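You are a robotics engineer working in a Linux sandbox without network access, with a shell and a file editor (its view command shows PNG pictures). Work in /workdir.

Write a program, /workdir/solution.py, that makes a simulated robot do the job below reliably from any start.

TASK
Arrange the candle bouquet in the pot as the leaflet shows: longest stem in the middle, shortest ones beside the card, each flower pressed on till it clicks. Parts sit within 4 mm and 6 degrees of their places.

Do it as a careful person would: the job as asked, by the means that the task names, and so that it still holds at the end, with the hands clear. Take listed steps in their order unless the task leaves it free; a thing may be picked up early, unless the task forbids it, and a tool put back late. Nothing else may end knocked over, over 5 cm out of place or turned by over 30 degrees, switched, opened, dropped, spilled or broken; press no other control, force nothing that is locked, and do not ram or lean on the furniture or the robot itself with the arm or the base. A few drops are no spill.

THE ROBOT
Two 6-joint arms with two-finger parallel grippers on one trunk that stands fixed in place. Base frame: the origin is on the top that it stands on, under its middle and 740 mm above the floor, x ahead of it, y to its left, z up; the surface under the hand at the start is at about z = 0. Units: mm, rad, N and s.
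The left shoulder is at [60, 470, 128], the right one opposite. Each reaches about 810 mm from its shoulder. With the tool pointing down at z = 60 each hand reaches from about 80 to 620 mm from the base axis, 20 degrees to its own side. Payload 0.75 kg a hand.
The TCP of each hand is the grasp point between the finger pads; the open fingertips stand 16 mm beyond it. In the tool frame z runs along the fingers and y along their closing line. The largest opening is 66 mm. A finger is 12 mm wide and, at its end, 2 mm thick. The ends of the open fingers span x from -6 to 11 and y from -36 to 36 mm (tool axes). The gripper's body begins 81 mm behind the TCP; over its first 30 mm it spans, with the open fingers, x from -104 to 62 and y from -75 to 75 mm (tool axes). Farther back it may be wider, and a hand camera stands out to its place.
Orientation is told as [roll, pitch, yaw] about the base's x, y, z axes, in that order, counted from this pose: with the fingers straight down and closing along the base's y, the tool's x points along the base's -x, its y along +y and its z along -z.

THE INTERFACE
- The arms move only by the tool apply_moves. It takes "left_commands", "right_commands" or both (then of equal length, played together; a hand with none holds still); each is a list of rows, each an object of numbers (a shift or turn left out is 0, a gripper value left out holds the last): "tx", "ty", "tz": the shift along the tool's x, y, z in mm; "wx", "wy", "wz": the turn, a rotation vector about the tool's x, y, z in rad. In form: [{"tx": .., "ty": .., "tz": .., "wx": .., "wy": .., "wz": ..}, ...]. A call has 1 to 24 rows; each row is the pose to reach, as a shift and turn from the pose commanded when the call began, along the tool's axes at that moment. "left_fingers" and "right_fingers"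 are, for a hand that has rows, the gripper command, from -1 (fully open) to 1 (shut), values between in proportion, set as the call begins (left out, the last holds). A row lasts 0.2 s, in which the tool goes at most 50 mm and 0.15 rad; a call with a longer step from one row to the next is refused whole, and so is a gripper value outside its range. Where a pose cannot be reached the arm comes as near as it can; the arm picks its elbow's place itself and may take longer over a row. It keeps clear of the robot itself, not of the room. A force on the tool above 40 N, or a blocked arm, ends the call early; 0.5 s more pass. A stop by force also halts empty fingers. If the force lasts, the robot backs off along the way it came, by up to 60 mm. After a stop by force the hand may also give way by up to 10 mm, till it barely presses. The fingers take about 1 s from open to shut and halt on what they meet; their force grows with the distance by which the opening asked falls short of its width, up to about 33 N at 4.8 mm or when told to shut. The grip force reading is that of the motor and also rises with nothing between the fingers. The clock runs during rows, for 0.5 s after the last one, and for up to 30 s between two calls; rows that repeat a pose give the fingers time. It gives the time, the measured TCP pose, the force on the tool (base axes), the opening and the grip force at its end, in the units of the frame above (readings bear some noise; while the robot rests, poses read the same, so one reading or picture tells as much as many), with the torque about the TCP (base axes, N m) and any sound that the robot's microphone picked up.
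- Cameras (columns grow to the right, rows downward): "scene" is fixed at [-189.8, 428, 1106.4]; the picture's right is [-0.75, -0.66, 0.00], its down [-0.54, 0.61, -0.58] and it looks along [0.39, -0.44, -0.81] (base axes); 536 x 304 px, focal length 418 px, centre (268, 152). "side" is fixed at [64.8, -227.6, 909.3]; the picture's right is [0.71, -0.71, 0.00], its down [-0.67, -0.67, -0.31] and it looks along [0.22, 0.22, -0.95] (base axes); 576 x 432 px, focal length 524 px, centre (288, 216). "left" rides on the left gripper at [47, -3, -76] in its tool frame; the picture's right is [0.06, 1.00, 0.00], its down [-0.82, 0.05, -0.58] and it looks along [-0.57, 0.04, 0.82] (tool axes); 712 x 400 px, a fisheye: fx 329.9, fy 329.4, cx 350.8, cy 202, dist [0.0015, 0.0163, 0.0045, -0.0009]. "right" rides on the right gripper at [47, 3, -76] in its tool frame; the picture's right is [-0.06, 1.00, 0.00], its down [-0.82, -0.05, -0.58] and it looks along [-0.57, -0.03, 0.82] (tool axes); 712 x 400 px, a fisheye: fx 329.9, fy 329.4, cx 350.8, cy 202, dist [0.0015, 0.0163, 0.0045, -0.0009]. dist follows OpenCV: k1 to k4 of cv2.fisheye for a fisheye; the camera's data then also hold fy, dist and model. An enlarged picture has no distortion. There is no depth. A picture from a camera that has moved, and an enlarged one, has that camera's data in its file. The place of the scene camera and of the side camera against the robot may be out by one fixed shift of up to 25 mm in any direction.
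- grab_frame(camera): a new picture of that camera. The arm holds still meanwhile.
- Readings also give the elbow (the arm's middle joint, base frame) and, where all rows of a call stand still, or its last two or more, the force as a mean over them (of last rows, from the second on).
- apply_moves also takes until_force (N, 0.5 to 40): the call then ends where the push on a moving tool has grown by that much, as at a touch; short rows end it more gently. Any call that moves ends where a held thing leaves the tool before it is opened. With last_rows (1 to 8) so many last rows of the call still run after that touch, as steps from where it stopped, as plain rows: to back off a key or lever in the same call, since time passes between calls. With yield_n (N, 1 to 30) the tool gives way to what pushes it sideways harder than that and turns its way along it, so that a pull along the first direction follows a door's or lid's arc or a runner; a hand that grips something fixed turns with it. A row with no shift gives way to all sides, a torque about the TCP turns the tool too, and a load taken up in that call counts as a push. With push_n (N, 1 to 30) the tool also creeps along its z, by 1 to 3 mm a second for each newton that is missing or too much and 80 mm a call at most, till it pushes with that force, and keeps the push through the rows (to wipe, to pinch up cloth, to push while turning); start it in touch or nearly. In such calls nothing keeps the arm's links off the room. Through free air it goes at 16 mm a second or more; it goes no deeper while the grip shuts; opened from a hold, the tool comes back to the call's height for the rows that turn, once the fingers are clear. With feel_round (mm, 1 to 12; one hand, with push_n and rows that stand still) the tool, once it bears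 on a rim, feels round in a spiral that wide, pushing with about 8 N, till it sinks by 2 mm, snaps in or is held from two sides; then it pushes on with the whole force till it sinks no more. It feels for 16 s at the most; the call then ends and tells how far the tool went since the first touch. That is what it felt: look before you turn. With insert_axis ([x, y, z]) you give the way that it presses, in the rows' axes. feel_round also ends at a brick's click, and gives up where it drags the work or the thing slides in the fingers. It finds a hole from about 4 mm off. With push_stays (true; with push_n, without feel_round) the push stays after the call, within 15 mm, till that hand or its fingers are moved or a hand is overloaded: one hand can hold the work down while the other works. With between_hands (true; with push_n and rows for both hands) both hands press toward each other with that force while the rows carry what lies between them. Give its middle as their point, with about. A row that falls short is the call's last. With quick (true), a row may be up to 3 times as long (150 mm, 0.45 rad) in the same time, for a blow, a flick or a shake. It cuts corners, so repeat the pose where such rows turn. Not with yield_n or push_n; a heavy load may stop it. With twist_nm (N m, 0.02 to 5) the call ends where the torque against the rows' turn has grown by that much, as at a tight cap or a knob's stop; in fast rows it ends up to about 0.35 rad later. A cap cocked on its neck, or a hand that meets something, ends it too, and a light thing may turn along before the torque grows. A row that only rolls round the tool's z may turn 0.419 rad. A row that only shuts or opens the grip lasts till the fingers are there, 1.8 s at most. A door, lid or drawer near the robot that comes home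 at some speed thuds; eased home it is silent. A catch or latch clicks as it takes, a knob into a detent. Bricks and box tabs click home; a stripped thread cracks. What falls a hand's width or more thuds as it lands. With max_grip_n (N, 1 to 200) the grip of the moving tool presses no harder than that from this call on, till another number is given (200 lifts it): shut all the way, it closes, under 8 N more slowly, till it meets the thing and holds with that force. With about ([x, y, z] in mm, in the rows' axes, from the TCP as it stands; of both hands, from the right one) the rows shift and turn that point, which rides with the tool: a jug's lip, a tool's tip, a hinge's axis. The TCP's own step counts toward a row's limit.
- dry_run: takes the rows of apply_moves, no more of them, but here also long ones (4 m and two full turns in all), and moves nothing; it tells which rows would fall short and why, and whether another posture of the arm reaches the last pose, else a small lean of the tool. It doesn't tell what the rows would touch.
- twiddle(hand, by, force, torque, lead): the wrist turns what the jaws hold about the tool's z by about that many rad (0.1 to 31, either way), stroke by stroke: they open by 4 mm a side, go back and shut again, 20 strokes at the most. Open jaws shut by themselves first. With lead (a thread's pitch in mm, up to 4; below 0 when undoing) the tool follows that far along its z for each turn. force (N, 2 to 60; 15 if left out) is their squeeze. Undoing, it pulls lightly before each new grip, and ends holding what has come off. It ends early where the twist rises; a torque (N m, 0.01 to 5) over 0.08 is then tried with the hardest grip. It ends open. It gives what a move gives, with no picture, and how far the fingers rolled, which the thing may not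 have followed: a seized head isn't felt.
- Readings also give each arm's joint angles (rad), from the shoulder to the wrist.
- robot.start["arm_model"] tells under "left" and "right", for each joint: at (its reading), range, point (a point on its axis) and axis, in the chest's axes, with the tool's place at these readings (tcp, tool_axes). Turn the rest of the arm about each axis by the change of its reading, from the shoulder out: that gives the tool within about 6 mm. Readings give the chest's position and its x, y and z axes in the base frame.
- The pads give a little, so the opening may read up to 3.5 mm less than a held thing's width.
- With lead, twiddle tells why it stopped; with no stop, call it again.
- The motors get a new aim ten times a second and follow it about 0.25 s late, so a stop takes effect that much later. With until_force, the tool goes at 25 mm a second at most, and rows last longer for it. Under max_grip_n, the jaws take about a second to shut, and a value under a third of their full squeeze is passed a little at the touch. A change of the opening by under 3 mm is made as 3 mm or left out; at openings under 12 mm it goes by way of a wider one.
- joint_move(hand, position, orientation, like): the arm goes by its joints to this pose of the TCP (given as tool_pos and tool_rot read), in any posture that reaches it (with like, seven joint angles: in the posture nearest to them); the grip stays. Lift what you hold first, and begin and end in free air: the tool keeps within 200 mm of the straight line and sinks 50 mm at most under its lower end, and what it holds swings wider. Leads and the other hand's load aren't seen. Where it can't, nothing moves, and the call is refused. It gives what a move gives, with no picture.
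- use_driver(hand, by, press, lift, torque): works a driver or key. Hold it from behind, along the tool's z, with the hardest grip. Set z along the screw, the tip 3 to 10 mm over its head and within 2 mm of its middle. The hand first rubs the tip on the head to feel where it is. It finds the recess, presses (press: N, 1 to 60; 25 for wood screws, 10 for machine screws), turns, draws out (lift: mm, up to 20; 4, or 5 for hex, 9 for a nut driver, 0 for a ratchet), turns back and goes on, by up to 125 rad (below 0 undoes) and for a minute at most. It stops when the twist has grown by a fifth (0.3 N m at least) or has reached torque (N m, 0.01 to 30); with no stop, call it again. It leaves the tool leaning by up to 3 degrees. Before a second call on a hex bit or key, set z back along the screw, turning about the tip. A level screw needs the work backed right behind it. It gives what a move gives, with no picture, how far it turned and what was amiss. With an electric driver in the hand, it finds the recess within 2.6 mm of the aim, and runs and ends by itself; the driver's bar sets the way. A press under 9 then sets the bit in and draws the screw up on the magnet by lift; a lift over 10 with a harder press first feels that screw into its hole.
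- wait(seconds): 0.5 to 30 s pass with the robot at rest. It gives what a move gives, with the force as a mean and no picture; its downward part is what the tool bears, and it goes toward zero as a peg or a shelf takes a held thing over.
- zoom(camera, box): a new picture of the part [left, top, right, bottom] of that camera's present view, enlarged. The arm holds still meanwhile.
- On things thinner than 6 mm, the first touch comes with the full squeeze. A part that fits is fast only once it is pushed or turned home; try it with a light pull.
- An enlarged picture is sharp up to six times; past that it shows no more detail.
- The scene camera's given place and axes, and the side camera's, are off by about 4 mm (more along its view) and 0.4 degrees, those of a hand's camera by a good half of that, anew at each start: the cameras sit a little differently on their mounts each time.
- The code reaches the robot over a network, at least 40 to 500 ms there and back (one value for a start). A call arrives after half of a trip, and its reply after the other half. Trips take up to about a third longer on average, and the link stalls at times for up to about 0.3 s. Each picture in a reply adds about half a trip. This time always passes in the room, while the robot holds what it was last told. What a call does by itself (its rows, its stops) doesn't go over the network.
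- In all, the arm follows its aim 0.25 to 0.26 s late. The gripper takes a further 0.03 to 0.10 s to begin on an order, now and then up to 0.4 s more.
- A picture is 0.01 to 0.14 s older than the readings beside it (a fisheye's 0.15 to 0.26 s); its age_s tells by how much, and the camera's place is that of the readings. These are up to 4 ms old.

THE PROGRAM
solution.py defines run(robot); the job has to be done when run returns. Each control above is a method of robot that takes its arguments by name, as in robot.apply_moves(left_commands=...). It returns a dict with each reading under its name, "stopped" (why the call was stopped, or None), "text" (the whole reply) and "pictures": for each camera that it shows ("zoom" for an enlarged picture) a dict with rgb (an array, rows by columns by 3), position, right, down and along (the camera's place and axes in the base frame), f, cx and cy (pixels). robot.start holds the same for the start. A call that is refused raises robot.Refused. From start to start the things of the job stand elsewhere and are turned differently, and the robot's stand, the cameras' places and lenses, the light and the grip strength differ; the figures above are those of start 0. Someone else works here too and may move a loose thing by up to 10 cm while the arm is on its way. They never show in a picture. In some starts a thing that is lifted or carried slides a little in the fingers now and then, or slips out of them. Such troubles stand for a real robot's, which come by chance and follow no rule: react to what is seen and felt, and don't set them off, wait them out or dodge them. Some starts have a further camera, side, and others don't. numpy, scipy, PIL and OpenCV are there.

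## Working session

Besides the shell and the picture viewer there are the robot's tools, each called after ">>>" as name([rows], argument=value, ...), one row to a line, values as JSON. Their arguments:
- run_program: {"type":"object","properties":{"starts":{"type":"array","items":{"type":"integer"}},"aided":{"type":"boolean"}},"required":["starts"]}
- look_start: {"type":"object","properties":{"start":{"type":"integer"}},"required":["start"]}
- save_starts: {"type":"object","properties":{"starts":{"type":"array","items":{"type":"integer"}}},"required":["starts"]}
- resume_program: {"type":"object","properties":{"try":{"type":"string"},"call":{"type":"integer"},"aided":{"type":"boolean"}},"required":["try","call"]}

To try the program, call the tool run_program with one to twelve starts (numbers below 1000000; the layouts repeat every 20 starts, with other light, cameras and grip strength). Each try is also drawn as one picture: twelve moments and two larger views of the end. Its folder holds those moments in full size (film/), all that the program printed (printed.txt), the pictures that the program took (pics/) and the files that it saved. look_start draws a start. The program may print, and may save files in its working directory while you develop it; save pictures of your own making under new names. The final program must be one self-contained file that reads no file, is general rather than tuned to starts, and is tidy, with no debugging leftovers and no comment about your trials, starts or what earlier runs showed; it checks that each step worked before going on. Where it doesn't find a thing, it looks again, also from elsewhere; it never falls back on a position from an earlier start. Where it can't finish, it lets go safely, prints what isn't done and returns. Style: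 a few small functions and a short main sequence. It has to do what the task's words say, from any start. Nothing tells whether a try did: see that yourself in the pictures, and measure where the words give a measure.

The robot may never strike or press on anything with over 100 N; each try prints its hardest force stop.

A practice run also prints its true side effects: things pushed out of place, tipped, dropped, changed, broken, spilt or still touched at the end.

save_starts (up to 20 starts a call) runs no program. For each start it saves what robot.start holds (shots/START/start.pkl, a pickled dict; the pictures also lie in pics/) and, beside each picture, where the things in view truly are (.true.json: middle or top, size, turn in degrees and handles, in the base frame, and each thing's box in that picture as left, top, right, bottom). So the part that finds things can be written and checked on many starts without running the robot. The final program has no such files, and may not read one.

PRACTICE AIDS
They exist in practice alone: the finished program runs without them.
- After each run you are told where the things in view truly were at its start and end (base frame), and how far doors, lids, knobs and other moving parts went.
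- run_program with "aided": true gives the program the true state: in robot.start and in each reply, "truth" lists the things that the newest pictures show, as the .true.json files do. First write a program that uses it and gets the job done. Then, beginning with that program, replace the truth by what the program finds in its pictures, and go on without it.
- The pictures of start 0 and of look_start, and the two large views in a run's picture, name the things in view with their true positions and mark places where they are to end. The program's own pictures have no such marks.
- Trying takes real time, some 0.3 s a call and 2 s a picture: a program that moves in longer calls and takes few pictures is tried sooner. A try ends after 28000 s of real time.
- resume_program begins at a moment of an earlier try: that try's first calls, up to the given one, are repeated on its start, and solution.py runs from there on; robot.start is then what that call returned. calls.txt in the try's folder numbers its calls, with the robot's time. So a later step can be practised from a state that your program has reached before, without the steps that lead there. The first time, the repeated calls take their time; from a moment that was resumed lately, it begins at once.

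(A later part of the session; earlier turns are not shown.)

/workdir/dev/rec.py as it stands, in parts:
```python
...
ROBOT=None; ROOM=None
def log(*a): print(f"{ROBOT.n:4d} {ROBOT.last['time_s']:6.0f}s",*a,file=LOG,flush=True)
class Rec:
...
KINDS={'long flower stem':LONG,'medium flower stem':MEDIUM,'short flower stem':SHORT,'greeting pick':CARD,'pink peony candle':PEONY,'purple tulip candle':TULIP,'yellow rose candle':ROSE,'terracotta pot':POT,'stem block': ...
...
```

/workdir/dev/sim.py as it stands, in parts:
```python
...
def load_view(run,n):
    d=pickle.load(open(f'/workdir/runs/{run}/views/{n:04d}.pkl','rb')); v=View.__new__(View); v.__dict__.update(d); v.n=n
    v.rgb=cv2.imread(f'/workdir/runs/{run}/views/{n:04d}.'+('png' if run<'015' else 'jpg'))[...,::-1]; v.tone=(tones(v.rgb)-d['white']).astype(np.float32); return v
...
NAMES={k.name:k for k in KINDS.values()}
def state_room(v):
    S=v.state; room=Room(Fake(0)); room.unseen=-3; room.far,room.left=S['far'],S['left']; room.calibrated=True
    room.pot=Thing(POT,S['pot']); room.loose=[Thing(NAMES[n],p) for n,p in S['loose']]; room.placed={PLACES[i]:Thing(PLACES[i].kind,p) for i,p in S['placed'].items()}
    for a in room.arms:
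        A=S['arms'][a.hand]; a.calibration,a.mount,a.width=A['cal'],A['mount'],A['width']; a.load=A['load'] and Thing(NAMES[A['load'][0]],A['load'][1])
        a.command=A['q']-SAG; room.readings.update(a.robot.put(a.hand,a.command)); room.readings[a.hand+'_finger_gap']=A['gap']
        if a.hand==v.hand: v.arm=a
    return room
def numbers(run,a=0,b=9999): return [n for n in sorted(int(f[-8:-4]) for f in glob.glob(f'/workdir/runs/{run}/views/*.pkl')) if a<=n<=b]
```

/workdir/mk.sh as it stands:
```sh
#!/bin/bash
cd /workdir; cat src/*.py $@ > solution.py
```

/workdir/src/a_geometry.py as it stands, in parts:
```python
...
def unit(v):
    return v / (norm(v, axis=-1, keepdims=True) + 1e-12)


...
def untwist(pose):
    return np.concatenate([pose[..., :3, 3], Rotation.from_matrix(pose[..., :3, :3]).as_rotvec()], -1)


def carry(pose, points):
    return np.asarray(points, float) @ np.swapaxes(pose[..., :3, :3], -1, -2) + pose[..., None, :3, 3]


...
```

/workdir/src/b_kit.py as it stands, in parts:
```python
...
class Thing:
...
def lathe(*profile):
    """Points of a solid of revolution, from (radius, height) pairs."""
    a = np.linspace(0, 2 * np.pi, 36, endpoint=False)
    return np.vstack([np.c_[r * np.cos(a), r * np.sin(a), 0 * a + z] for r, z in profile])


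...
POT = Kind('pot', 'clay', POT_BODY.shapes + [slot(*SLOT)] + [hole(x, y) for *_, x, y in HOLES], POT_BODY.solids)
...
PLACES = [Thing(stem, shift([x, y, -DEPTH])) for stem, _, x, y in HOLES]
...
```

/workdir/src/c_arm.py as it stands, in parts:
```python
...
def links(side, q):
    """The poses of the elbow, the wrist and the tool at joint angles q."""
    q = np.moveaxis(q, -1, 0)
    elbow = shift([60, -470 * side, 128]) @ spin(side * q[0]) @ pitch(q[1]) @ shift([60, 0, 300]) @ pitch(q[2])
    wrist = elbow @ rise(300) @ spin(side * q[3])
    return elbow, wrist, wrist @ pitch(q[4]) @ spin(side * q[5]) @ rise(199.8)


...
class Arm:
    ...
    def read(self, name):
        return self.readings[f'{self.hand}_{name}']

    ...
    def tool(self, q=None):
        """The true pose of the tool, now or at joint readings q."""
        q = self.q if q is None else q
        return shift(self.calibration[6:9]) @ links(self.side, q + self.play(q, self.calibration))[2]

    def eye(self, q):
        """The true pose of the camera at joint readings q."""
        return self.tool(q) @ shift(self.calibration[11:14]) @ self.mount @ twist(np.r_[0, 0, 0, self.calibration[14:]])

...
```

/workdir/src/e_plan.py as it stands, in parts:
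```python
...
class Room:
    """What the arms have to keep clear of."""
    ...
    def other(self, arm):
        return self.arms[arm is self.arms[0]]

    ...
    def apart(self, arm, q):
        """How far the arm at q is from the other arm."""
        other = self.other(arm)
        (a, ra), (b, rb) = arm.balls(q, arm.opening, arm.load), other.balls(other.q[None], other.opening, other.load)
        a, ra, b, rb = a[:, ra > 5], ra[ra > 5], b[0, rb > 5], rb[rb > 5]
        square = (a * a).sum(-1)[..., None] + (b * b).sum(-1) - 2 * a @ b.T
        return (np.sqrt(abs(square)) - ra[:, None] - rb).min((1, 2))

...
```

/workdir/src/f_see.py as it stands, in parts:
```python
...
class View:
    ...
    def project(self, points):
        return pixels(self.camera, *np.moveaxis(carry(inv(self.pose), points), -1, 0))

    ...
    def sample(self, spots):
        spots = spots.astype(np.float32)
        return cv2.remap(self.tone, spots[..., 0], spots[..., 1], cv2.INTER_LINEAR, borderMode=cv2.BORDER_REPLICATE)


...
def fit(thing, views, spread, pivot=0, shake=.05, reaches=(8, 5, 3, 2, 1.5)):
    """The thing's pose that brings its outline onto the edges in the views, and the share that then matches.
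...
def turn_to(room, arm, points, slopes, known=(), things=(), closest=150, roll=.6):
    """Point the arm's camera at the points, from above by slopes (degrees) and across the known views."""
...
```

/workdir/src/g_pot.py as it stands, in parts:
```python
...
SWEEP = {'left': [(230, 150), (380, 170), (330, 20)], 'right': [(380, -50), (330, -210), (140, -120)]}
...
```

View /tmp/m.png

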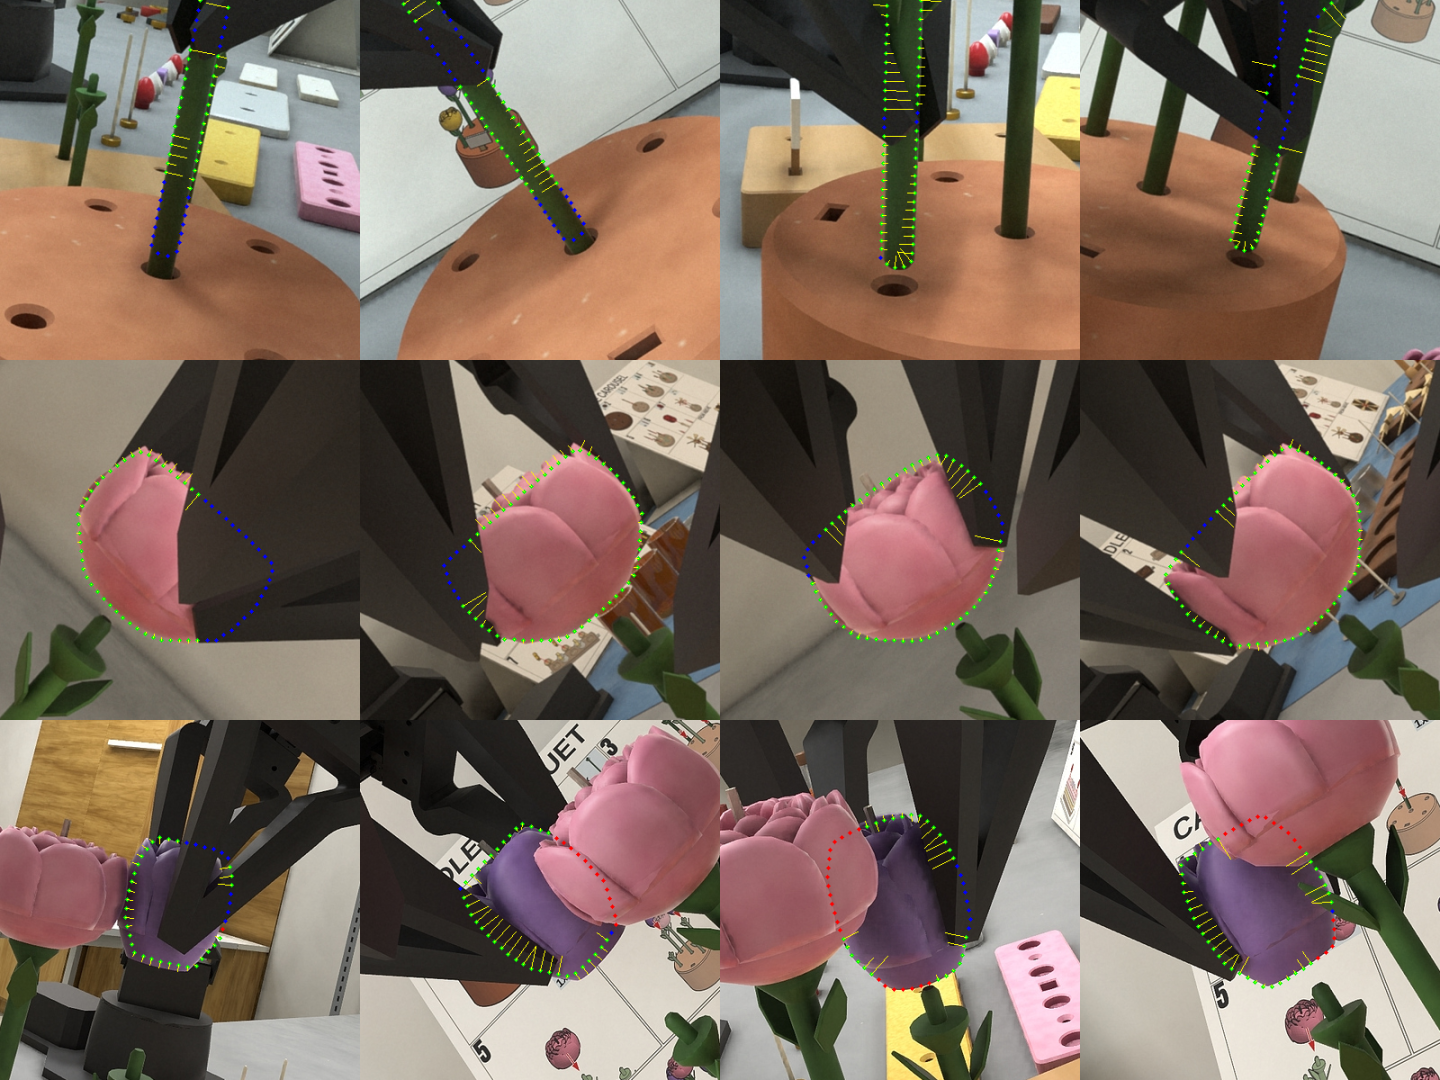

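```bash
cd /workdir && cat > /tmp/a.py <<'E'
exec(open('/workdir/dev/sim.py').read())
def st(t):
    t=t.reshape(-1,3); h=np.degrees(np.arctan2(t[:,1],t[:,0])); return 'hue %s str %s light %s'%(np.percentile(h,[10,50,90]).round().astype(int),(np.percentile(np.hypot(t[:,0],t[:,1]),[10,50,90])*100).round().astype(int),(np.percentile(t[:,2],[10,50,90])*100).round().astype(int))
for run,n in ('015_start3',238),('015_start3',242),('015_start3',464),('015_start0',145),('015_start0',149),('015_start5',148),('015_start10',139):
    v=load_view(run,n); room=state_room(v); w=room.other(v.arm); fit(room.pot,[v],[.1,.01,1e-4,.001],shake=2)
    P=w.tool()@w.load.pose
    print(n,'stem low',st(v.sample(v.project(carry(P,lathe((1.5,2),(1.5,6),(1.5,10))))[None])),'| pot',st(v.sample(v.project(carry(room.pot.pose,lathe((15,0),(25,0))))[None])))
for run,n in ('015_start10',584),('015_start10',589),('015_start5',919),('015_start5',524),('015_start3',min(numbers('015_start3',660))):
    v=load_view(run,n); room=state_room(v); w=room.other(v.arm); P=w.tool()@w.load.pose
    print(n,w.load.kind.name,st(v.sample(v.project(carry(P,lathe((5,2),(7,4))))[None])))
E
python3 /tmp/a.py; for s in 0 3 5 10; do grep -B1 -m1 "refused" runs/015_start$s/log.txt | cut -c1-100; done; grep -i -m3 -A3 "no way" runs/015_start3/printed.txt | head; grep -n "557 \|556 " runs/015_start0/calls.txt
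```

```text
238 stem low hue [55 57 61] str [63 67 76] light [-141 -136 -130] | pot hue [24 25 26] str [61 64 70] light [-25   4  16]
242 stem low hue [55 61 66] str [62 65 72] light [-118 -108  -97] | pot hue [24 25 26] str [63 65 71] light [-19  10  22]
464 stem low hue [65 72 79] str [51 56 60] light [-119 -104  -97] | pot hue [24 25 54] str [61 64 67] light [-108   10   21]
145 stem low hue [51 58 61] str [57 63 69] light [-135 -127 -103] | pot hue [25 25 26] str [61 64 67] light [-4  8 16]
149 stem low hue [58 62 67] str [57 64 71] light [-122 -118 -111] | pot hue [25 26 26] str [61 65 68] light [-1 11 20]
148 stem low hue [56 61 66] str [61 66 70] light [-141 -136 -126] | pot hue [25 25 26] str [63 66 68] light [-14  -3   9]
139 stem low hue [50 54 60] str [63 68 73] light [-128 -116 -106] | pot hue [24 25 26] str [60 62 69] light [-1 21 31]
584 tulip hue [-69 -55 -36] str [30 33 35] light [-53 -48 -35]
589 tulip hue [-65 -56 -51] str [32 34 35] light [-55 -46 -39]
919 tulip hue [-69 -62 -55] str [28 31 33] light [-80 -70 -63]
524 peony hue [-4 -3 -1] str [46 51 55] light [-10  -7  -3]
 541    932s SURVEY
 557    957s TROUBLE refused: it found no way there; nothing moved ['sweep', 'turn_to', 'travel', 's
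 724   1003s   took gap 32.4 [0.7, -0.8, -4.8]
 727   1007s TROUBLE refused: it found no way there; nothing moved ['hover', 'approach', 'travel', '
 930   1259s SURVEY
 931   1259s TROUBLE refused: it found no way there; nothing moved ['survey', 'park', 'travel', 'swi
 632   1010s parts block[334.8 197.5 14.3 y-170 t1.6] rose[226.2 -81.1 16.9 y1 t0.6](227 -80 19 y-5 
 645   1030s TROUBLE refused: it found no way there; nothing moved ['sweep', 'turn_to', 'travel', 's
refused: it found no way there; nothing moved
refused: row 1 steps farther than a row can; nothing moved
refused: it found no way there; nothing moved
out of reach
refused: it found no way there; nothing moved
refused: row 1 steps farther than a row can; nothing moved
refused: it found no way there; nothing moved
refused: row 1 steps farther than a row can; nothing moved
556:556 957.0 s grab_frame
557:557 959.5 s joint_moveTraceback (most recent call last):
  File "/tmp/a.py", line 9, in <module>
    v=load_view(run,n); room=state_room(v); w=room.other(v.arm); P=w.tool()@w.load.pose
                                                                            ^^^^^^^^^^^
AttributeError: 'NoneType' object has no attribute 'pose'
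```

```bash
cd /workdir && cat >> dev/rec.py <<'E'
def restore(robot,run,n,start):
    """the room as it was at view n of an earlier try"""
    global ROBOT; d=pickle.load(open(f'/workdir/runs/{run}/views/{n:04d}.pkl','rb')); S=d['state']; ROBOT=Rec(robot); NAMES={k.name:k for k in KINDS.values()}
    first=pickle.load(open(f'/workdir/shots/{start}/start.pkl','rb')); ROBOT.start=dict(robot.start,pictures=first['pictures'])
    room=Room(ROBOT); room.unseen=-3; room.far,room.left=S['far'],S['left']; room.calibrated=True
    room.pot=Thing(POT,S['pot']); room.loose=[Thing(NAMES[n],p) for n,p in S['loose']]; room.placed={PLACES[i]:Thing(PLACES[i].kind,p) for i,p in S['placed'].items()}
    for a in room.arms:
        A=S['arms'][a.hand]; a.calibration,a.mount,a.width=A['cal'],A['mount'],A['width']; a.load=A['load'] and Thing(NAMES[A['load'][0]],A['load'][1]); a.opening=0 if a.load else A['gap']
        for f in sorted(glob.glob(f'/workdir/runs/{run}/views/*.pkl')):
            e=pickle.load(open(f,'rb'))
            if e['hand']==a.hand: a.white=e['white']; break
    return room
import glob
E
cat > dev/t3.py <<'E'
def run(robot):
    room=restore(robot,'015_start0',556,0); L,R=room.arms; room.unseen=190
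    np.set_printoptions(precision=2)
    def swing(s,q,depth=0):
        a=s.q; c=s.command
        try: _swing(s,q); ok=True
        except Trouble: ok=False; s.command=c
        P=links(s.side,np.linspace(a,q,21))[2]; p=P[:,:3,3]; d=unit(p[-1]-p[0]); off=norm(np.cross(p-p[0],d),axis=1).max(); sink=min(p[0,2],p[-1,2])-p[:,2].min()
        log('OK ' if ok else 'REF',depth,a,q,'off %.0f sink %.0f turn %.0f apart %.0f'%(off,sink,57*norm(untwist(inv(P[0])@P[-1])[3:]),room.apart(s,np.linspace(a,q,21)).min()),p[-1].round())
        if not ok and depth<2: swing(s,(a+q)/2,depth+1); swing(s,q,depth+1)
    _swing=Arm.swing; Arm.swing=swing
    for k in range(3):
      for x,y in SWEEP['left'][::-1]:
        for slopes in (45,60),(60,85):
            turn_to(room,L,np.array([[x,y,40]]),slopes,[L.eye(L.q)],closest=270)
E
./mk.sh dev/rec.py dev/t3.py
```

```text
(no output)
```

>>> resume_program(try="015_start0", call=556)

```text
start 0: the program ran to its end; ended at 1018 s after 26 calls; force stops 0; side effects: fb stem4 is still touched; picture: runs/016_start0/film.png
truly, at the start (base frame, mm): terracotta pot middle [368.0, -29.0, 38.0], turned -88.0 degrees; long flower stem middle [406.0, 184.0, 86.0], turned -89.0 degrees; medium flower stem middle [407.0, 125.0, 67.0], turned -89.0 degrees; medium flower stem middle [346.0, 180.0, 67.0], turned -89.0 degrees; short flower stem middle [347.0, 124.0, 48.0], turned -89.0 degrees; short flower stem middle [286.0, 178.0, 48.0], turned -89.0 degrees; greeting pick middle [287.0, 122.0, 38.0], turned -89.0 degrees; pink peony candle middle [404.0, -167.0, 20.0], turned 164.0 degrees; purple tulip candle middle [331.0, -144.0, 23.0], turned -78.0 degrees; purple tulip candle middle [317.0, -242.0, 17.0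], turned -21.0 degrees; yellow rose candle middle [262.0, -60.0, 19.0], turned -150.0 degrees; yellow rose candle middle [158.0, -53.0, 19.0], turned 8.0 degrees; leaflet middle [566.0, -77.0, 133.0], turned -88.0 degrees; stem block middle [347.0, 152.0, 14.0], turned -89.0 degrees; brass-footed wick middle [230.0, 325.0, 45.0], turned -90.0 degrees; yellow wax layer middle [320.0, 340.0, 8.0], turned -90.0 degrees
truly, at the end (base frame, mm): terracotta pot middle [370.0, -28.0, 38.0], turned -87.0 degrees; long flower stem middle [374.0, -27.0, 125.0], turned 55.0 degrees; medium flower stem middle [404.0, -60.0, 106.0], turned -11.0 degrees; medium flower stem middle [400.0, 8.0, 106.0], turned -37.0 degrees; short flower stem middle [346.0, 124.0, 48.0], turned -88.0 degrees; short flower stem middle [321.0, 122.0, 273.0], turned 173.0 degrees; greeting pick middle [287.0, 122.0, 38.0], turned -88.0 degrees; pink peony candle middle [404.0, -167.0, 20.0], turned 164.0 degrees; purple tulip candle middle [331.0, -144.0, 23.0], turned -78.0 degrees; purple tulip candle middle [317.0, -242.0, 17.0], turned -21.0 degrees; yellow rose candle middle [262.0, -60.0, 19.0], turned -150.0 degrees; yellow rose candle middle [158.0, -53.0, 19.0], turned 8.0 degrees; stem block middle [345.0, 152.0, 14.0], turned -88.0 degrees; brass-footed wick middle [230.0, 325.0, 45.0], turned -90.0 degrees; yellow wax layer middle [320.0, 340.0, 8.0], turned -90.0 degrees; pink wax layer middle [405.0, 340.0, 7.0], turned -90.0 degrees
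```

```bash
cd /workdir && ls && wc -l src/*.py dev/*.py && cat mk.sh lg && cat runs/016_start0/log.txt | head -60
```

```text
dev
lg
mk.sh
old
pics
runs
shots
solution.py
src
start0
    83 src/a_geometry.py
   116 src/b_kit.py
   118 src/c_arm.py
    71 src/d_move.py
   165 src/e_plan.py
   210 src/f_see.py
    89 src/g_pot.py
   173 src/h_survey.py
   209 src/i_work.py
    89 dev/base.py
    16 dev/dyn.py
    12 dev/dyn2.py
    16 dev/kin1.py
    53 dev/kin2.py
    32 dev/kin3.py
   103 dev/lib.py
    16 dev/mont.py
    24 dev/pot1.py
    85 dev/pot2.py
    35 dev/prof.py
    84 dev/rec.py
    74 dev/sim.py
    24 dev/t1.py
    26 dev/t2.py
    15 dev/t3.py
     8 dev/ts.py
     8 dev/tul.py
  1954 total
#!/bin/bash
cd /workdir; cat src/*.py $@ > solution.py
#!/bin/bash
# lg run [from to] : without a range, the main events only
f=/workdir/runs/$1/log.txt
if [ -z "$2" ]; then grep -E "PLAN|CHECK|TROUBLE|#|END|Trace|Error|MISSING \['" $f | sed -E "s/parts .* MISSING/MISSING/; s/\['(run', ')+/['/; s/ cpu [0-9]+//; s/^ +//; s/ +[0-9]+s / /; s/ +/ /g" | cut -c1-130
else awk -v a=$2 -v b=$3 '$1>=a && $1<=b' $f | grep -v "fit fit_pot" | sed -E "s/^ +//; s/ +[0-9]+s / /; s/ +/ /g; s/(fit|best) //" | cut -c1-170; fi
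   1    957s TROUBLE refused: it found no way there; nothing moved ['turn_to', 'travel', 'swing', 'swing', 'call']
   1    957s REF 0 [ 0.65  0.37  0.79 -0.09  1.78 -2.33] [ 1.42  0.51  0.72 -0.28  1.76  2.06] off 31 sink 0 turn 149 apart 221 [189. -25. 273.]
   2    960s OK  1 [ 0.65  0.37  0.79 -0.09  1.78 -2.33] [ 1.04  0.44  0.75 -0.18  1.77 -0.13] off 8 sink 0 turn 105 apart 238 [342.  61. 291.]
   3    963s OK  1 [ 1.04  0.46  0.74 -0.18  1.77 -0.14] [ 1.42  0.51  0.72 -0.28  1.76  2.06] off 8 sink 0 turn 105 apart 221 [189. -25. 273.]
   4    967s OK  0 [ 1.42  0.52  0.71 -0.27  1.77  2.06] [ 0.8   0.27  1.08  0.1   1.59 -1.43] off 17 sink 0 turn 167 apart 223 [374. 119. 272.]
   5    969s OK  0 [ 0.8   0.28  1.08  0.09  1.59 -1.42] [ 1.31  0.04  1.36 -0.41  1.88  0.59] off 14 sink 0 turn 93 apart 289 [219. 163. 294.]
   6    970s OK  0 [ 1.31  0.03  1.37 -0.4   1.87  0.59] [ 1.48  0.1   1.4  -0.47  1.84  0.95] off 1 sink 0 turn 12 apart 321 [179. 131. 267.]
   7    974s OK  0 [ 1.48  0.08  1.4  -0.46  1.84  0.94] [ 0.66  0.53  0.64 -0.06  1.87 -2.35] off 34 sink 0 turn 144 apart 266 [462. 173. 274.]
   8    978s OK  0 [ 0.66  0.52  0.65 -0.06  1.87 -2.34] [ 1.51 -0.04  1.48 -0.12  1.69  1.65] off 51 sink 0 turn 179 apart 261 [105. 124. 270.]
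   9    980s OK  0 [ 1.51 -0.03  1.47 -0.11  1.69  1.64] [0.61 0.22 1.19 0.5  1.75 2.65] off 21 sink 2 turn 107 apart 349 [343. 155. 280.]
  10    982s OK  0 [0.61 0.21 1.18 0.5  1.75 2.64] [ 1.44  0.42  0.83 -0.29  1.78  1.95] off 20 sink 12 turn 88 apart 244 [180.   0. 281.]
  11    984s OK  0 [ 1.44  0.44  0.82 -0.28  1.79  1.95] [ 1.42  0.53  0.7  -0.29  1.79  1.93] off 0 sink 0 turn 1 apart 225 [190. -24. 263.]
  12    987s OK  0 [ 1.42  0.52  0.71 -0.28  1.78  1.93] [0.55 0.38 0.9  0.63 1.55 2.79] off 26 sink 2 turn 102 apart 226 [429. 108. 318.]
  13    988s OK  0 [0.55 0.39 0.89 0.63 1.56 2.79] [0.62 0.4  1.03 0.62 1.39 2.77] off 1 sink 0 turn 1 apart 372 [423.  70. 269.]
  14    989s OK  0 [0.62 0.4  1.02 0.62 1.39 2.77] [0.61 0.35 1.05 0.62 1.42 2.77] off 0 sink 0 turn 0 apart 371 [414.  82. 288.]
  15    992s OK  0 [0.62 0.36 1.04 0.61 1.41 2.77] [ 1.34 -0.25  1.76 -0.32  1.52  1.15] off 39 sink 2 turn 144 apart 345 [190. 187. 265.]
  16    995s OK  0 [ 1.34 -0.25  1.75 -0.31  1.52  1.15] [0.5  0.39 0.89 0.38 1.71 2.71] off 36 sink 0 turn 137 apart 375 [449. 176. 283.]
  17    997s OK  0 [0.5  0.39 0.89 0.37 1.71 2.7 ] [ 1.59  0.03  1.44 -0.23  1.68  1.95] off 46 sink 0 turn 105 apart 327 [ 97. 104. 260.]
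  18    999s OK  0 [ 1.59  0.04  1.44 -0.22  1.68  1.96] [ 1.45  0.01  1.37 -0.2   1.76  1.57] off 1 sink 0 turn 14 apart 357 [140. 122. 290.]
  19   1001s OK  0 [ 1.45  0.01  1.38 -0.2   1.76  1.57] [0.67 0.37 0.95 0.53 1.8  2.69] off 22 sink 7 turn 107 apart 329 [356. 113. 283.]
  20   1003s OK  0 [0.66 0.38 0.95 0.52 1.8  2.68] [ 1.36  0.59  0.55 -0.23  1.86  2.  ] off 17 sink 8 turn 78 apart 217 [213. -24. 275.]
  21   1006s OK  0 [ 1.36  0.62  0.53 -0.22  1.87  2.  ] [ 0.8   0.32  1.02  0.15  1.71 -0.92] off 16 sink 0 turn 140 apart 215 [362. 119. 267.]
  22   1008s OK  0 [ 0.8   0.33  1.02  0.14  1.7  -0.92] [ 0.14  0.25  1.16  0.32  1.82 -1.61] off 19 sink 0 turn 10 apart 304 [458. 354. 265.]
  23   1012s OK  0 [ 0.14  0.26  1.15  0.31  1.81 -1.6 ] [ 0.95  0.26  0.88 -0.13  1.87  1.79] off 21 sink 0 turn 152 apart 356 [334. 133. 330.]
  24   1013s OK  0 [ 0.94  0.25  0.89 -0.13  1.87  1.79] [ 1.06  0.37  0.92 -0.15  1.74  2.4 ] off 2 sink 0 turn 28 apart 301 [317.  70. 277.]
  25   1016s OK  0 [ 1.06  0.35  0.91 -0.15  1.74  2.4 ] [ 1.82 -0.65  2.08 -0.32  1.47  1.43] off 60 sink 0 turn 99 apart 301 [ 69. 253. 261.]
  26   1018s OK  0 [ 1.82 -0.66  2.08 -0.32  1.48  1.44] [0.73 0.37 0.98 0.48 1.92 2.27] off 59 sink 0 turn 112 apart 354 [321. 121. 273.]
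```

```bash
cd /workdir && cat src/a_geometry.py src/b_kit.py src/c_arm.py src/d_move.py
```

```text
"""Arrange the candle bouquet in the pot, in the order of the leaflet.

Both arms are calibrated on the pot and the parts are found with the hand cameras.
Each part is then carried over its place, lined up in pictures from two sides, set
in, and looked at again. Lengths are in mm; a pose is a 4 x 4 matrix.
"""
from dataclasses import dataclass, replace
from itertools import product

import cv2
import numpy as np
from numpy.linalg import inv, norm
from scipy import ndimage
from scipy.optimize import least_squares
from scipy.sparse.csgraph import dijkstra
from scipy.spatial.distance import cdist
from scipy.spatial.transform import Rotation

RANDOM = np.random.default_rng(0)


class Trouble(Exception):
    """A step did not work."""


# ---------------------------------------------------------------- geometry

def unit(v):
    return v / (norm(v, axis=-1, keepdims=True) + 1e-12)


def shift(v):
    pose = np.tile(np.eye(4), np.shape(v)[:-1] + (1, 1))
    pose[..., :3, 3] = v
    return pose


def rise(height):
    return shift(np.multiply.outer(height, [0, 0, 1]))


def spin(angle, i=0, j=1):
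    pose = np.tile(np.eye(4), np.shape(angle) + (1, 1))
    pose[..., i, i] = pose[..., j, j] = np.cos(angle)
    pose[..., j, i], pose[..., i, j] = np.sin(angle), -np.sin(angle)
    return pose


def pitch(angle):
    return spin(angle, 2, 0)


def twist(v):
    """The pose with this shift and rotation vector."""
    pose = shift(v[:3])
    pose[:3, :3] = cv2.Rodrigues(np.array(v[3:], float))[0]
    return pose


def untwist(pose):
    return np.concatenate([pose[..., :3, 3], Rotation.from_matrix(pose[..., :3, :3]).as_rotvec()], -1)


def carry(pose, points):
    return np.asarray(points, float) @ np.swapaxes(pose[..., :3, :3], -1, -2) + pose[..., None, :3, 3]


def pointing(origin, axis):
    """The pose at origin with its z along axis and its y level."""
    lean = np.arctan2(norm(axis[:2]), axis[2])
    return shift(origin) @ spin(np.arctan2(axis[1], axis[0])) @ pitch(lean)


def nearest_turn(pose, other):
    """pose, turned about its z to be as like other as it can."""
    m = inv(pose) @ other
    return pose @ spin(np.arctan2(m[1, 0] - m[0, 1], m[0, 0] + m[1, 1]))


def grid(*axes):
    return np.stack(np.meshgrid(*axes, indexing='ij'), -1)


# ---------------------------------------------------------------- the kit

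@dataclass(eq=False)
class Kind:
    """A sort of thing. Its origin is at its foot (the pot's: on its top), z along its axis."""
    name: str
    colour: str
    shapes: list                # (colour, convex pieces whose joint outline shows in it)
    solids: list                # (radius, z0, z1) or (half x, half y, z0, z1)
    length: float = 0
    centre: float = 0           # the height of its bulk
    turns: np.ndarray = None    # the turns about z that leave it as it is
    grasps: list = None


@dataclass(eq=False)
class Grasp:
    tool: np.ndarray            # in the thing's axes
    width: float
    cost: float


@dataclass(eq=False)
class Thing:
    kind: Kind
    pose: np.ndarray

    @property
    def middle(self):
        return (self.pose @ rise(self.kind.centre))[:3, 3]


def lathe(*profile):
    """Points of a solid of revolution, from (radius, height) pairs."""
    a = np.linspace(0, 2 * np.pi, 36, endpoint=False)
    return np.vstack([np.c_[r * np.cos(a), r * np.sin(a), 0 * a + z] for r, z in profile])


def brick(x, y, *heights):
    return grid([-x, x], [-y, y], heights).reshape(-1, 3)


def pinches(at, tilts, depth, width, cost=0):
    """Grasps along y of the pose at, leaning by tilts (degrees) from pointing down its z."""
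    return [Grasp(at @ pitch(np.pi - np.radians(tilt)) @ spin(roll) @ shift([-3.7, 0, -depth]), width,
                  cost + abs(tilt - 25) / 30) for tilt, roll in product(tilts, (0, np.pi))]


TURNS = spin(np.radians(np.arange(0, 360, 10)))


def stem(name, top):
    pieces = [lathe((2.2, 0), (3.5, 1.3), (3.5, top - 18)), lathe((3.5, top - 18), (8, top - 11), (8, top - 9)),
              lathe((2.5, top - 9), (2.5, top - 1.5), (1.6, top))]
    solids = [(3.5, 0, top), (8, top - 25, top - 9), (12, top - 19, top - 12)]
    grasps = []
    for z in range(37, top - 35, 4 if top < 100 else 12):
        grasps += pinches(rise(z), (45, 55, 65, 75, 90), 7, 7, z / 100) + pinches(rise(z), (70, 90), 12.5, 7, 1.5)
    return Kind(name, 'green', [('green', pieces)], solids, top, top / 2, TURNS, grasps)


def flower(name, colour, top, waist, *profile):
    radius = max(r for r, _ in profile)
    solids = [(radius, 6, profile[-1][1]), (radius - 6, 0, top)]
    grasps = pinches(rise(waist), range(0, 141, 10), 6, 2 * radius)
    return Kind(name, colour, [(colour, [lathe(*profile)])], solids, top, .44 * top, TURNS, grasps)


def greeting_pick():
    edges = rise(52) @ spin(np.pi / 2)
    grasps = pinches(edges, (20, 25, 30, 40, 50, 60, 75, 90), 10, 42) + pinches(edges, (60, 75, 90), 14, 42, 1)
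    grasps += pinches(rise(54), range(0, 81, 20), 7, 4)
    shapes = [('white', [brick(21, 2, 39, 64)]), ('stick', [np.r_[brick(4, 1, 0), brick(5, 2, 1, 39)]])]
    return Kind('greeting pick', 'white', shapes, [(21, 2, 39, 64), (5, 2, 0, 39)], 64, 52, TURNS[::18], grasps)


def hole(x, y):
    return 'hole', [lathe((3.78, -1.83)) + [x, y, 0], lathe((5.4, 0)) + [x, y, 0]]


def slot(x, y):
    return 'hole', [brick(5.3, 2.3, -1.3) + [x, y, 0], brick(6.6, 3.6, 0) + [x, y, 0]]


LONG, MEDIUM, SHORT = stem('long stem', 160), stem('medium stem', 122), stem('short stem', 84)
PEONY = flower('peony', 'pink', 39, 19, (13, 0), (21.9, 8.8), (23.1, 14), (23.3, 20), (22.1, 26), (20.3, 30))
TULIP = flower('tulip', 'purple', 45, 18, (10.5, 0), (15.9, 10.1), (16.6, 17), (16.5, 24), (15.4, 31), (12.2, 38))
ROSE = flower('rose', 'yellow', 37, 17, (10.3, 0), (17, 9.5), (18.8, 15), (19.1, 21), (18, 27), (17.5, 29.3))
FLOWERS, CARD = (PEONY, TULIP, ROSE), greeting_pick()
HOLES = [(LONG, PEONY, 0, 4), (MEDIUM, TULIP, 34, 32), (MEDIUM, TULIP, -34, 32),
         (SHORT, ROSE, 38, -20), (SHORT, ROSE, -38, -20)]
SLOT, DEPTH, SHORT_BY, PEG, POT_TOP = (0, -46), 30, 8, 9, 75
POT_BODY = Kind('pot', 'clay', [('clay', [lathe((61.9, -72.6), (62, -3.3), (58.7, 0))])], [(62, -POT_TOP, 0)])
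POT = Kind('pot', 'clay', POT_BODY.shapes + [slot(*SLOT)] + [hole(x, y) for *_, x, y in HOLES], POT_BODY.solids)
BLOCK = Kind('block', 'wood', [('wood', [brick(85, 55, 0, 26)])], [(85, 55, 0, 28)], 28, 14)
# The parts in the leaflet's order, each with its place in the pot's axes.
PLACES = [Thing(stem, shift([x, y, -DEPTH])) for stem, _, x, y in HOLES]
PLACES += [Thing(flower, shift([x, y, stem.length - DEPTH - PEG])) for stem, flower, x, y in HOLES]
PLACES += [Thing(CARD, shift([*SLOT, -DEPTH]))]
STEM_UNDER = dict(zip(PLACES[5:10], PLACES))
KIT = [BLOCK] + [place.kind for place in PLACES]


def distance(thing, points):
    """How far the points are from the thing's surface."""
    back = inv(thing.pose).astype(np.float32)
    x, y, z = (back[:3, :3] @ points.reshape(-1, 3).T.astype(np.float32) + back[:3, 3:])
    radial, result = np.sqrt(x * x + y * y), np.inf
    for *half, z0, z1 in thing.kind.solids:
        side = radial - half[0] if len(half) == 1 else np.maximum(abs(x) - half[0], abs(y) - half[1])
        end = np.maximum(z0 - z, z - z1)
        corner = np.sqrt(side * side + end * end)
        result = np.minimum(result, np.where((side > 0) & (end > 0), corner, np.maximum(side, end)))
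    return result.reshape(points.shape[:-1])


# ---------------------------------------------------------------- an arm

SIDES = {'left': -1, 'right': 1}
LOWEST = np.array([-3.0, -1.75, 0.3, -2.95, -1.75, -2.95])
HIGHEST = np.array([3.0, 1.17, 3.0, 2.95, 2.1, 2.95])
SAG = np.array([0, 16, 6, 0, 2, 0]) / 1e3               # how far the joints rest beyond their command
FRICTION = np.array([3, 13, 5, 3.5, 3.5, 3.5]) / 1e3    # how far they trail it
# The spread of what calibration finds: joint zeros, base, wrist give, camera place and turn.
SPREAD = np.r_[np.radians([1, 1, 1, 3, 3, 3]), 6, 6, 6, np.radians([.4, .4]), 2, 2, 2, np.radians([.3] * 3)]
DOWNWARD = np.diag([-1., 1, -1])
REST = np.array([.35, -.3, 1.5, 0, 1.8, -1.2])         # out of the way, with the table in view
OPEN, SPARE = 66, 16                                    # the widest opening; by how much it exceeds a part


def links(side, q):
    """The poses of the elbow, the wrist and the tool at joint angles q."""
    q = np.moveaxis(q, -1, 0)
    elbow = shift([60, -470 * side, 128]) @ spin(side * q[0]) @ pitch(q[1]) @ shift([60, 0, 300]) @ pitch(q[2])
    wrist = elbow @ rise(300) @ spin(side * q[3])
    return elbow, wrist, wrist @ pitch(q[4]) @ spin(side * q[5]) @ rise(199.8)


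def joints(side, tool, near):
    """The joint angles for a tool pose, with the wrist turned over if that is nearer to near."""
    x, y, z = np.moveaxis(tool[..., :3, 3] - 199.8 * tool[..., :3, 2] - [60, -470 * side, 128], -1, 0)
    upper, crook, heading = np.hypot(60, 300), np.arctan2(60, 300), np.arctan2(y, x)
    bend = np.arccos(np.clip((x * x + y * y + z * z - upper ** 2 - 300 ** 2) / (600 * upper), -1, 1))
    lift = np.arctan2(np.hypot(x, y), z) - np.arctan2(300 * np.sin(bend), upper + 300 * np.cos(bend))
    m = pitch(-lift - bend) @ spin(-heading) @ tool
    q = np.stack([side * heading, lift - crook, bend + crook, side * np.arctan2(m[..., 1, 2], m[..., 0, 2]),
                  np.arccos(np.clip(m[..., 2, 2], -1, 1)), side * np.arctan2(m[..., 2, 1], -m[..., 2, 0])], -1)
    over = q * [1, 1, 1, 1, -1, 1] - np.pi * np.sign(q) * [0, 0, 0, 1, 0, 1]
    here, there = (norm(v - near, axis=-1) + 9 * (slack(v) < 0) for v in (q, over))
    return np.where((there < here)[..., None], over, q)


def slack(q):
    """How far the joints are from their limits."""
    return np.minimum(q - LOWEST, HIGHEST - q).min(-1)


def hand_balls(gap):
    """Balls (x, y, z, radius) that fill the hand, in the tool's axes."""
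    balls = [(-1.5, y, -86, 23) for y in range(-57, 58, 19)]
    balls += [(-80, 0, -111, 37), (-45, 0, -108, 24), (47, 0, -81, 16), (28, 0, -81, 14),
              (-9, 0, -125, 38), (-9, 0, -160, 38), (0, 0, -200, 44)]
    for z in (15.3, 10, 4, -3, -11, -21, -33, -46, -60):
        radius = min(1 + .2 * (16.5 - z), 14)
        x0, x1 = np.interp(z, [-72, -47, 16.5], [-22, -29, -1.2]), np.interp(z, [-72, -48, -33, 16.5], [22, 29, 19.5, 8.7])
        balls += [(x, s * (gap / 2 + radius), z, radius) for x in np.linspace(x0 + .8 * radius, x1 - .8 * radius, 3)
                  for s in (-1, 1)]
    return np.array(balls)


def lens(picture):
    pose = shift(picture['position'])
    pose[:3, :3] = np.c_[picture['right'], picture['down'], picture['along']]
    return pose


class Arm:
    def __init__(self, robot, hand, readings):
        self.robot, self.hand, self.side, self.readings = robot, hand, SIDES[hand], readings
        self.camera = robot.start['pictures'][hand]
        self.mount = inv(self.reading()) @ lens(self.camera)
        self.calibration, self.bias = np.zeros(len(SPREAD)), np.zeros(6)
        self.command, self.opening = self.q - SAG, OPEN
        self.load = None        # the thing held, with its pose in the tool's axes
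        self.width = 0          # of what the fingers hold
        self.white = None       # the camera's colour cast

    def read(self, name):
        return self.readings[f'{self.hand}_{name}']

    def reading(self):
        pose = shift(self.read('tool_pos'))
        pose[:3, :3] = Rotation.from_euler('xyz', self.read('tool_rot')).as_matrix() @ DOWNWARD
        return pose

    @property
    def q(self):
        return joints(self.side, self.reading(), np.delete(self.read('joint angles'), 2))

    def play(self, q, calibration):
        """By how much the joints truly stand beyond their readings q."""
        _, wrist, tool = links(self.side, q)
        torque = np.cross(.095 * tool[..., :3, 2] - .008 * tool[..., :3, 0], [0, 0, -8.8])
        play = np.zeros(q.shape) + calibration[:6]
        play[..., 3] += (.0105 + calibration[9]) * (torque * wrist[..., :3, 2]).sum(-1) * self.side
        play[..., 4] += (.0105 + calibration[10]) * (torque * wrist[..., :3, 1]).sum(-1)
        return play

    def tool(self, q=None):
        """The true pose of the tool, now or at joint readings q."""
        q = self.q if q is None else q
        return shift(self.calibration[6:9]) @ links(self.side, q + self.play(q, self.calibration))[2]

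    def eye(self, q):
        """The true pose of the camera at joint readings q."""
        return self.tool(q) @ shift(self.calibration[11:14]) @ self.mount @ twist(np.r_[0, 0, 0, self.calibration[14:]])

    def solve(self, tool, near=None):
        """The joint readings at which the tool truly has this pose."""
        q = joints(self.side, shift(-self.calibration[6:9]) @ tool, self.command if near is None else near)
        return q - self.play(q - self.calibration[:6], self.calibration)

    def balls(self, q, gap, load=None):
        """Centres and radii of balls that fill the forearm, the hand and its load."""
        balls = hand_balls(gap)
        for *half, z0, z1 in load.kind.solids if load else ():
            radius = max(half)
            ends = min(z0 + radius, (z0 + z1) / 2), max(z1 - radius, (z0 + z1) / 2)
            centres = (load.pose @ rise(np.linspace(*ends, int((ends[1] - ends[0]) / 12) + 1)))[:, :3, 3]
            balls = np.r_[balls, np.c_[centres, [radius] * len(centres)]]
        elbow, _, tool = shift(self.calibration[6:9]) @ np.array(links(self.side, q + self.calibration[:6]))
        forearm = carry(elbow, np.outer(range(0, 300, 50), [0, 0, 1]))
        return np.concatenate([forearm, carry(tool, balls[:, :3])], -2), np.r_[[42] * 6, balls[:, 3]]

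    def call(self, control, **arguments):
        """Run a control of the robot; a stop or a refusal is a trouble."""
        try:
            reply = getattr(self.robot, control)(**arguments)
        except self.robot.Refused as refusal:
            raise Trouble(f'refused: {refusal}')
        self.readings.update(reply)
        self.readings['clicked'] |= 'snap' in str(reply.get('heard'))
        if reply.get('stopped'):
            self.command = self.q - SAG
            raise Trouble(reply['stopped'])
        return reply

    def swing(self, q):
        """Go straight in joint space."""
        self.command = q - SAG
        pose = links(self.side, self.command)[2]
        self.call('joint_move', hand=self.hand, position=pose[:3, 3].tolist(), like=np.insert(self.command, 2, 0).tolist(),
                  orientation=Rotation.from_matrix(pose[:3, :3] @ DOWNWARD).as_euler('xyz').tolist())

    def glide(self, way, step, rest=0):
        """Command the joint angles of way in turn, in rows of about step mm."""
        start, commands = inv(links(self.side, self.command)[2]), [self.command]
        for q in way:
            move = untwist(inv(links(self.side, commands[-1])[2]) @ links(self.side, q)[2])
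            count = max(norm(move[:3]), 300 * norm(move[3:])) / step
            commands += list(np.linspace(commands[-1], q, int(min(count, 20 / len(way) - 1)) + 2)[1:])
        rows = [dict(zip(('tx', 'ty', 'tz', 'wx', 'wy', 'wz'), untwist(start @ pose).tolist()))
                for pose in links(self.side, np.array(commands[1:] + commands[-1:] * rest))[2]]
        before, self.command = self.command, commands[-1]
        self.call('apply_moves', **{f'{self.hand}_commands': rows, f'{self.hand}_fingers': 1 - 2 * self.opening / OPEN})

    def grip(self, opening):
        self.opening = opening
        self.glide([self.command], 1, rest=3)

    def reach(self, tool):
        q = self.solve(tool)
        if slack(q) < -.04:
            raise Trouble('out of reach')
        return q

    def slide(self, tool, step=10):
        """Go straight to a pose nearby, leading each joint by its friction."""
        now = self.tool()
        move = untwist(inv(now) @ tool)
        way = np.array([self.reach(now @ twist(move * share)) for share in (.25, .5, .75, 1)])
        self.glide(way - SAG + self.bias + np.clip(way[-1] - self.q, -FRICTION, FRICTION), step, rest=2)

    def settle(self, tool, back, tolerance=1., tries=3):
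        """Come to a pose from a little way back, so that every joint arrives moving."""
        q = self.reach(tool)
        run = q - self.solve(shift(back) @ tool, q)
        run = np.sign(run) * np.maximum(abs(run), 2.5 * FRICTION)
        for _ in range(tries):
            self.glide([q - run - SAG + self.bias, q - SAG + self.bias + np.sign(run) * FRICTION], 8, rest=2)
            if norm((self.tool()[:3, 3] - tool[:3, 3]) * [1, 1, .5]) < tolerance:
                return
            self.bias = np.clip(self.bias + .5 * (q - self.q), -FRICTION, FRICTION)

    def lower(self, tool, force, step=5):
        """Sink to a pose, holding the line, till there, bearing with force or clicked; tell what height is left."""
        for _ in range(40):
            height = self.tool()[2, 3] - tool[2, 3]
            if height < 1 or self.read('force')[2] > force or self.readings['clicked']:
                break
            level, below = self.reach(rise(height) @ tool), self.reach(rise(max(height - step, 0)) @ tool)
            self.glide([self.command + .6 * (level - self.q) + below - level], 2)
        return height
```

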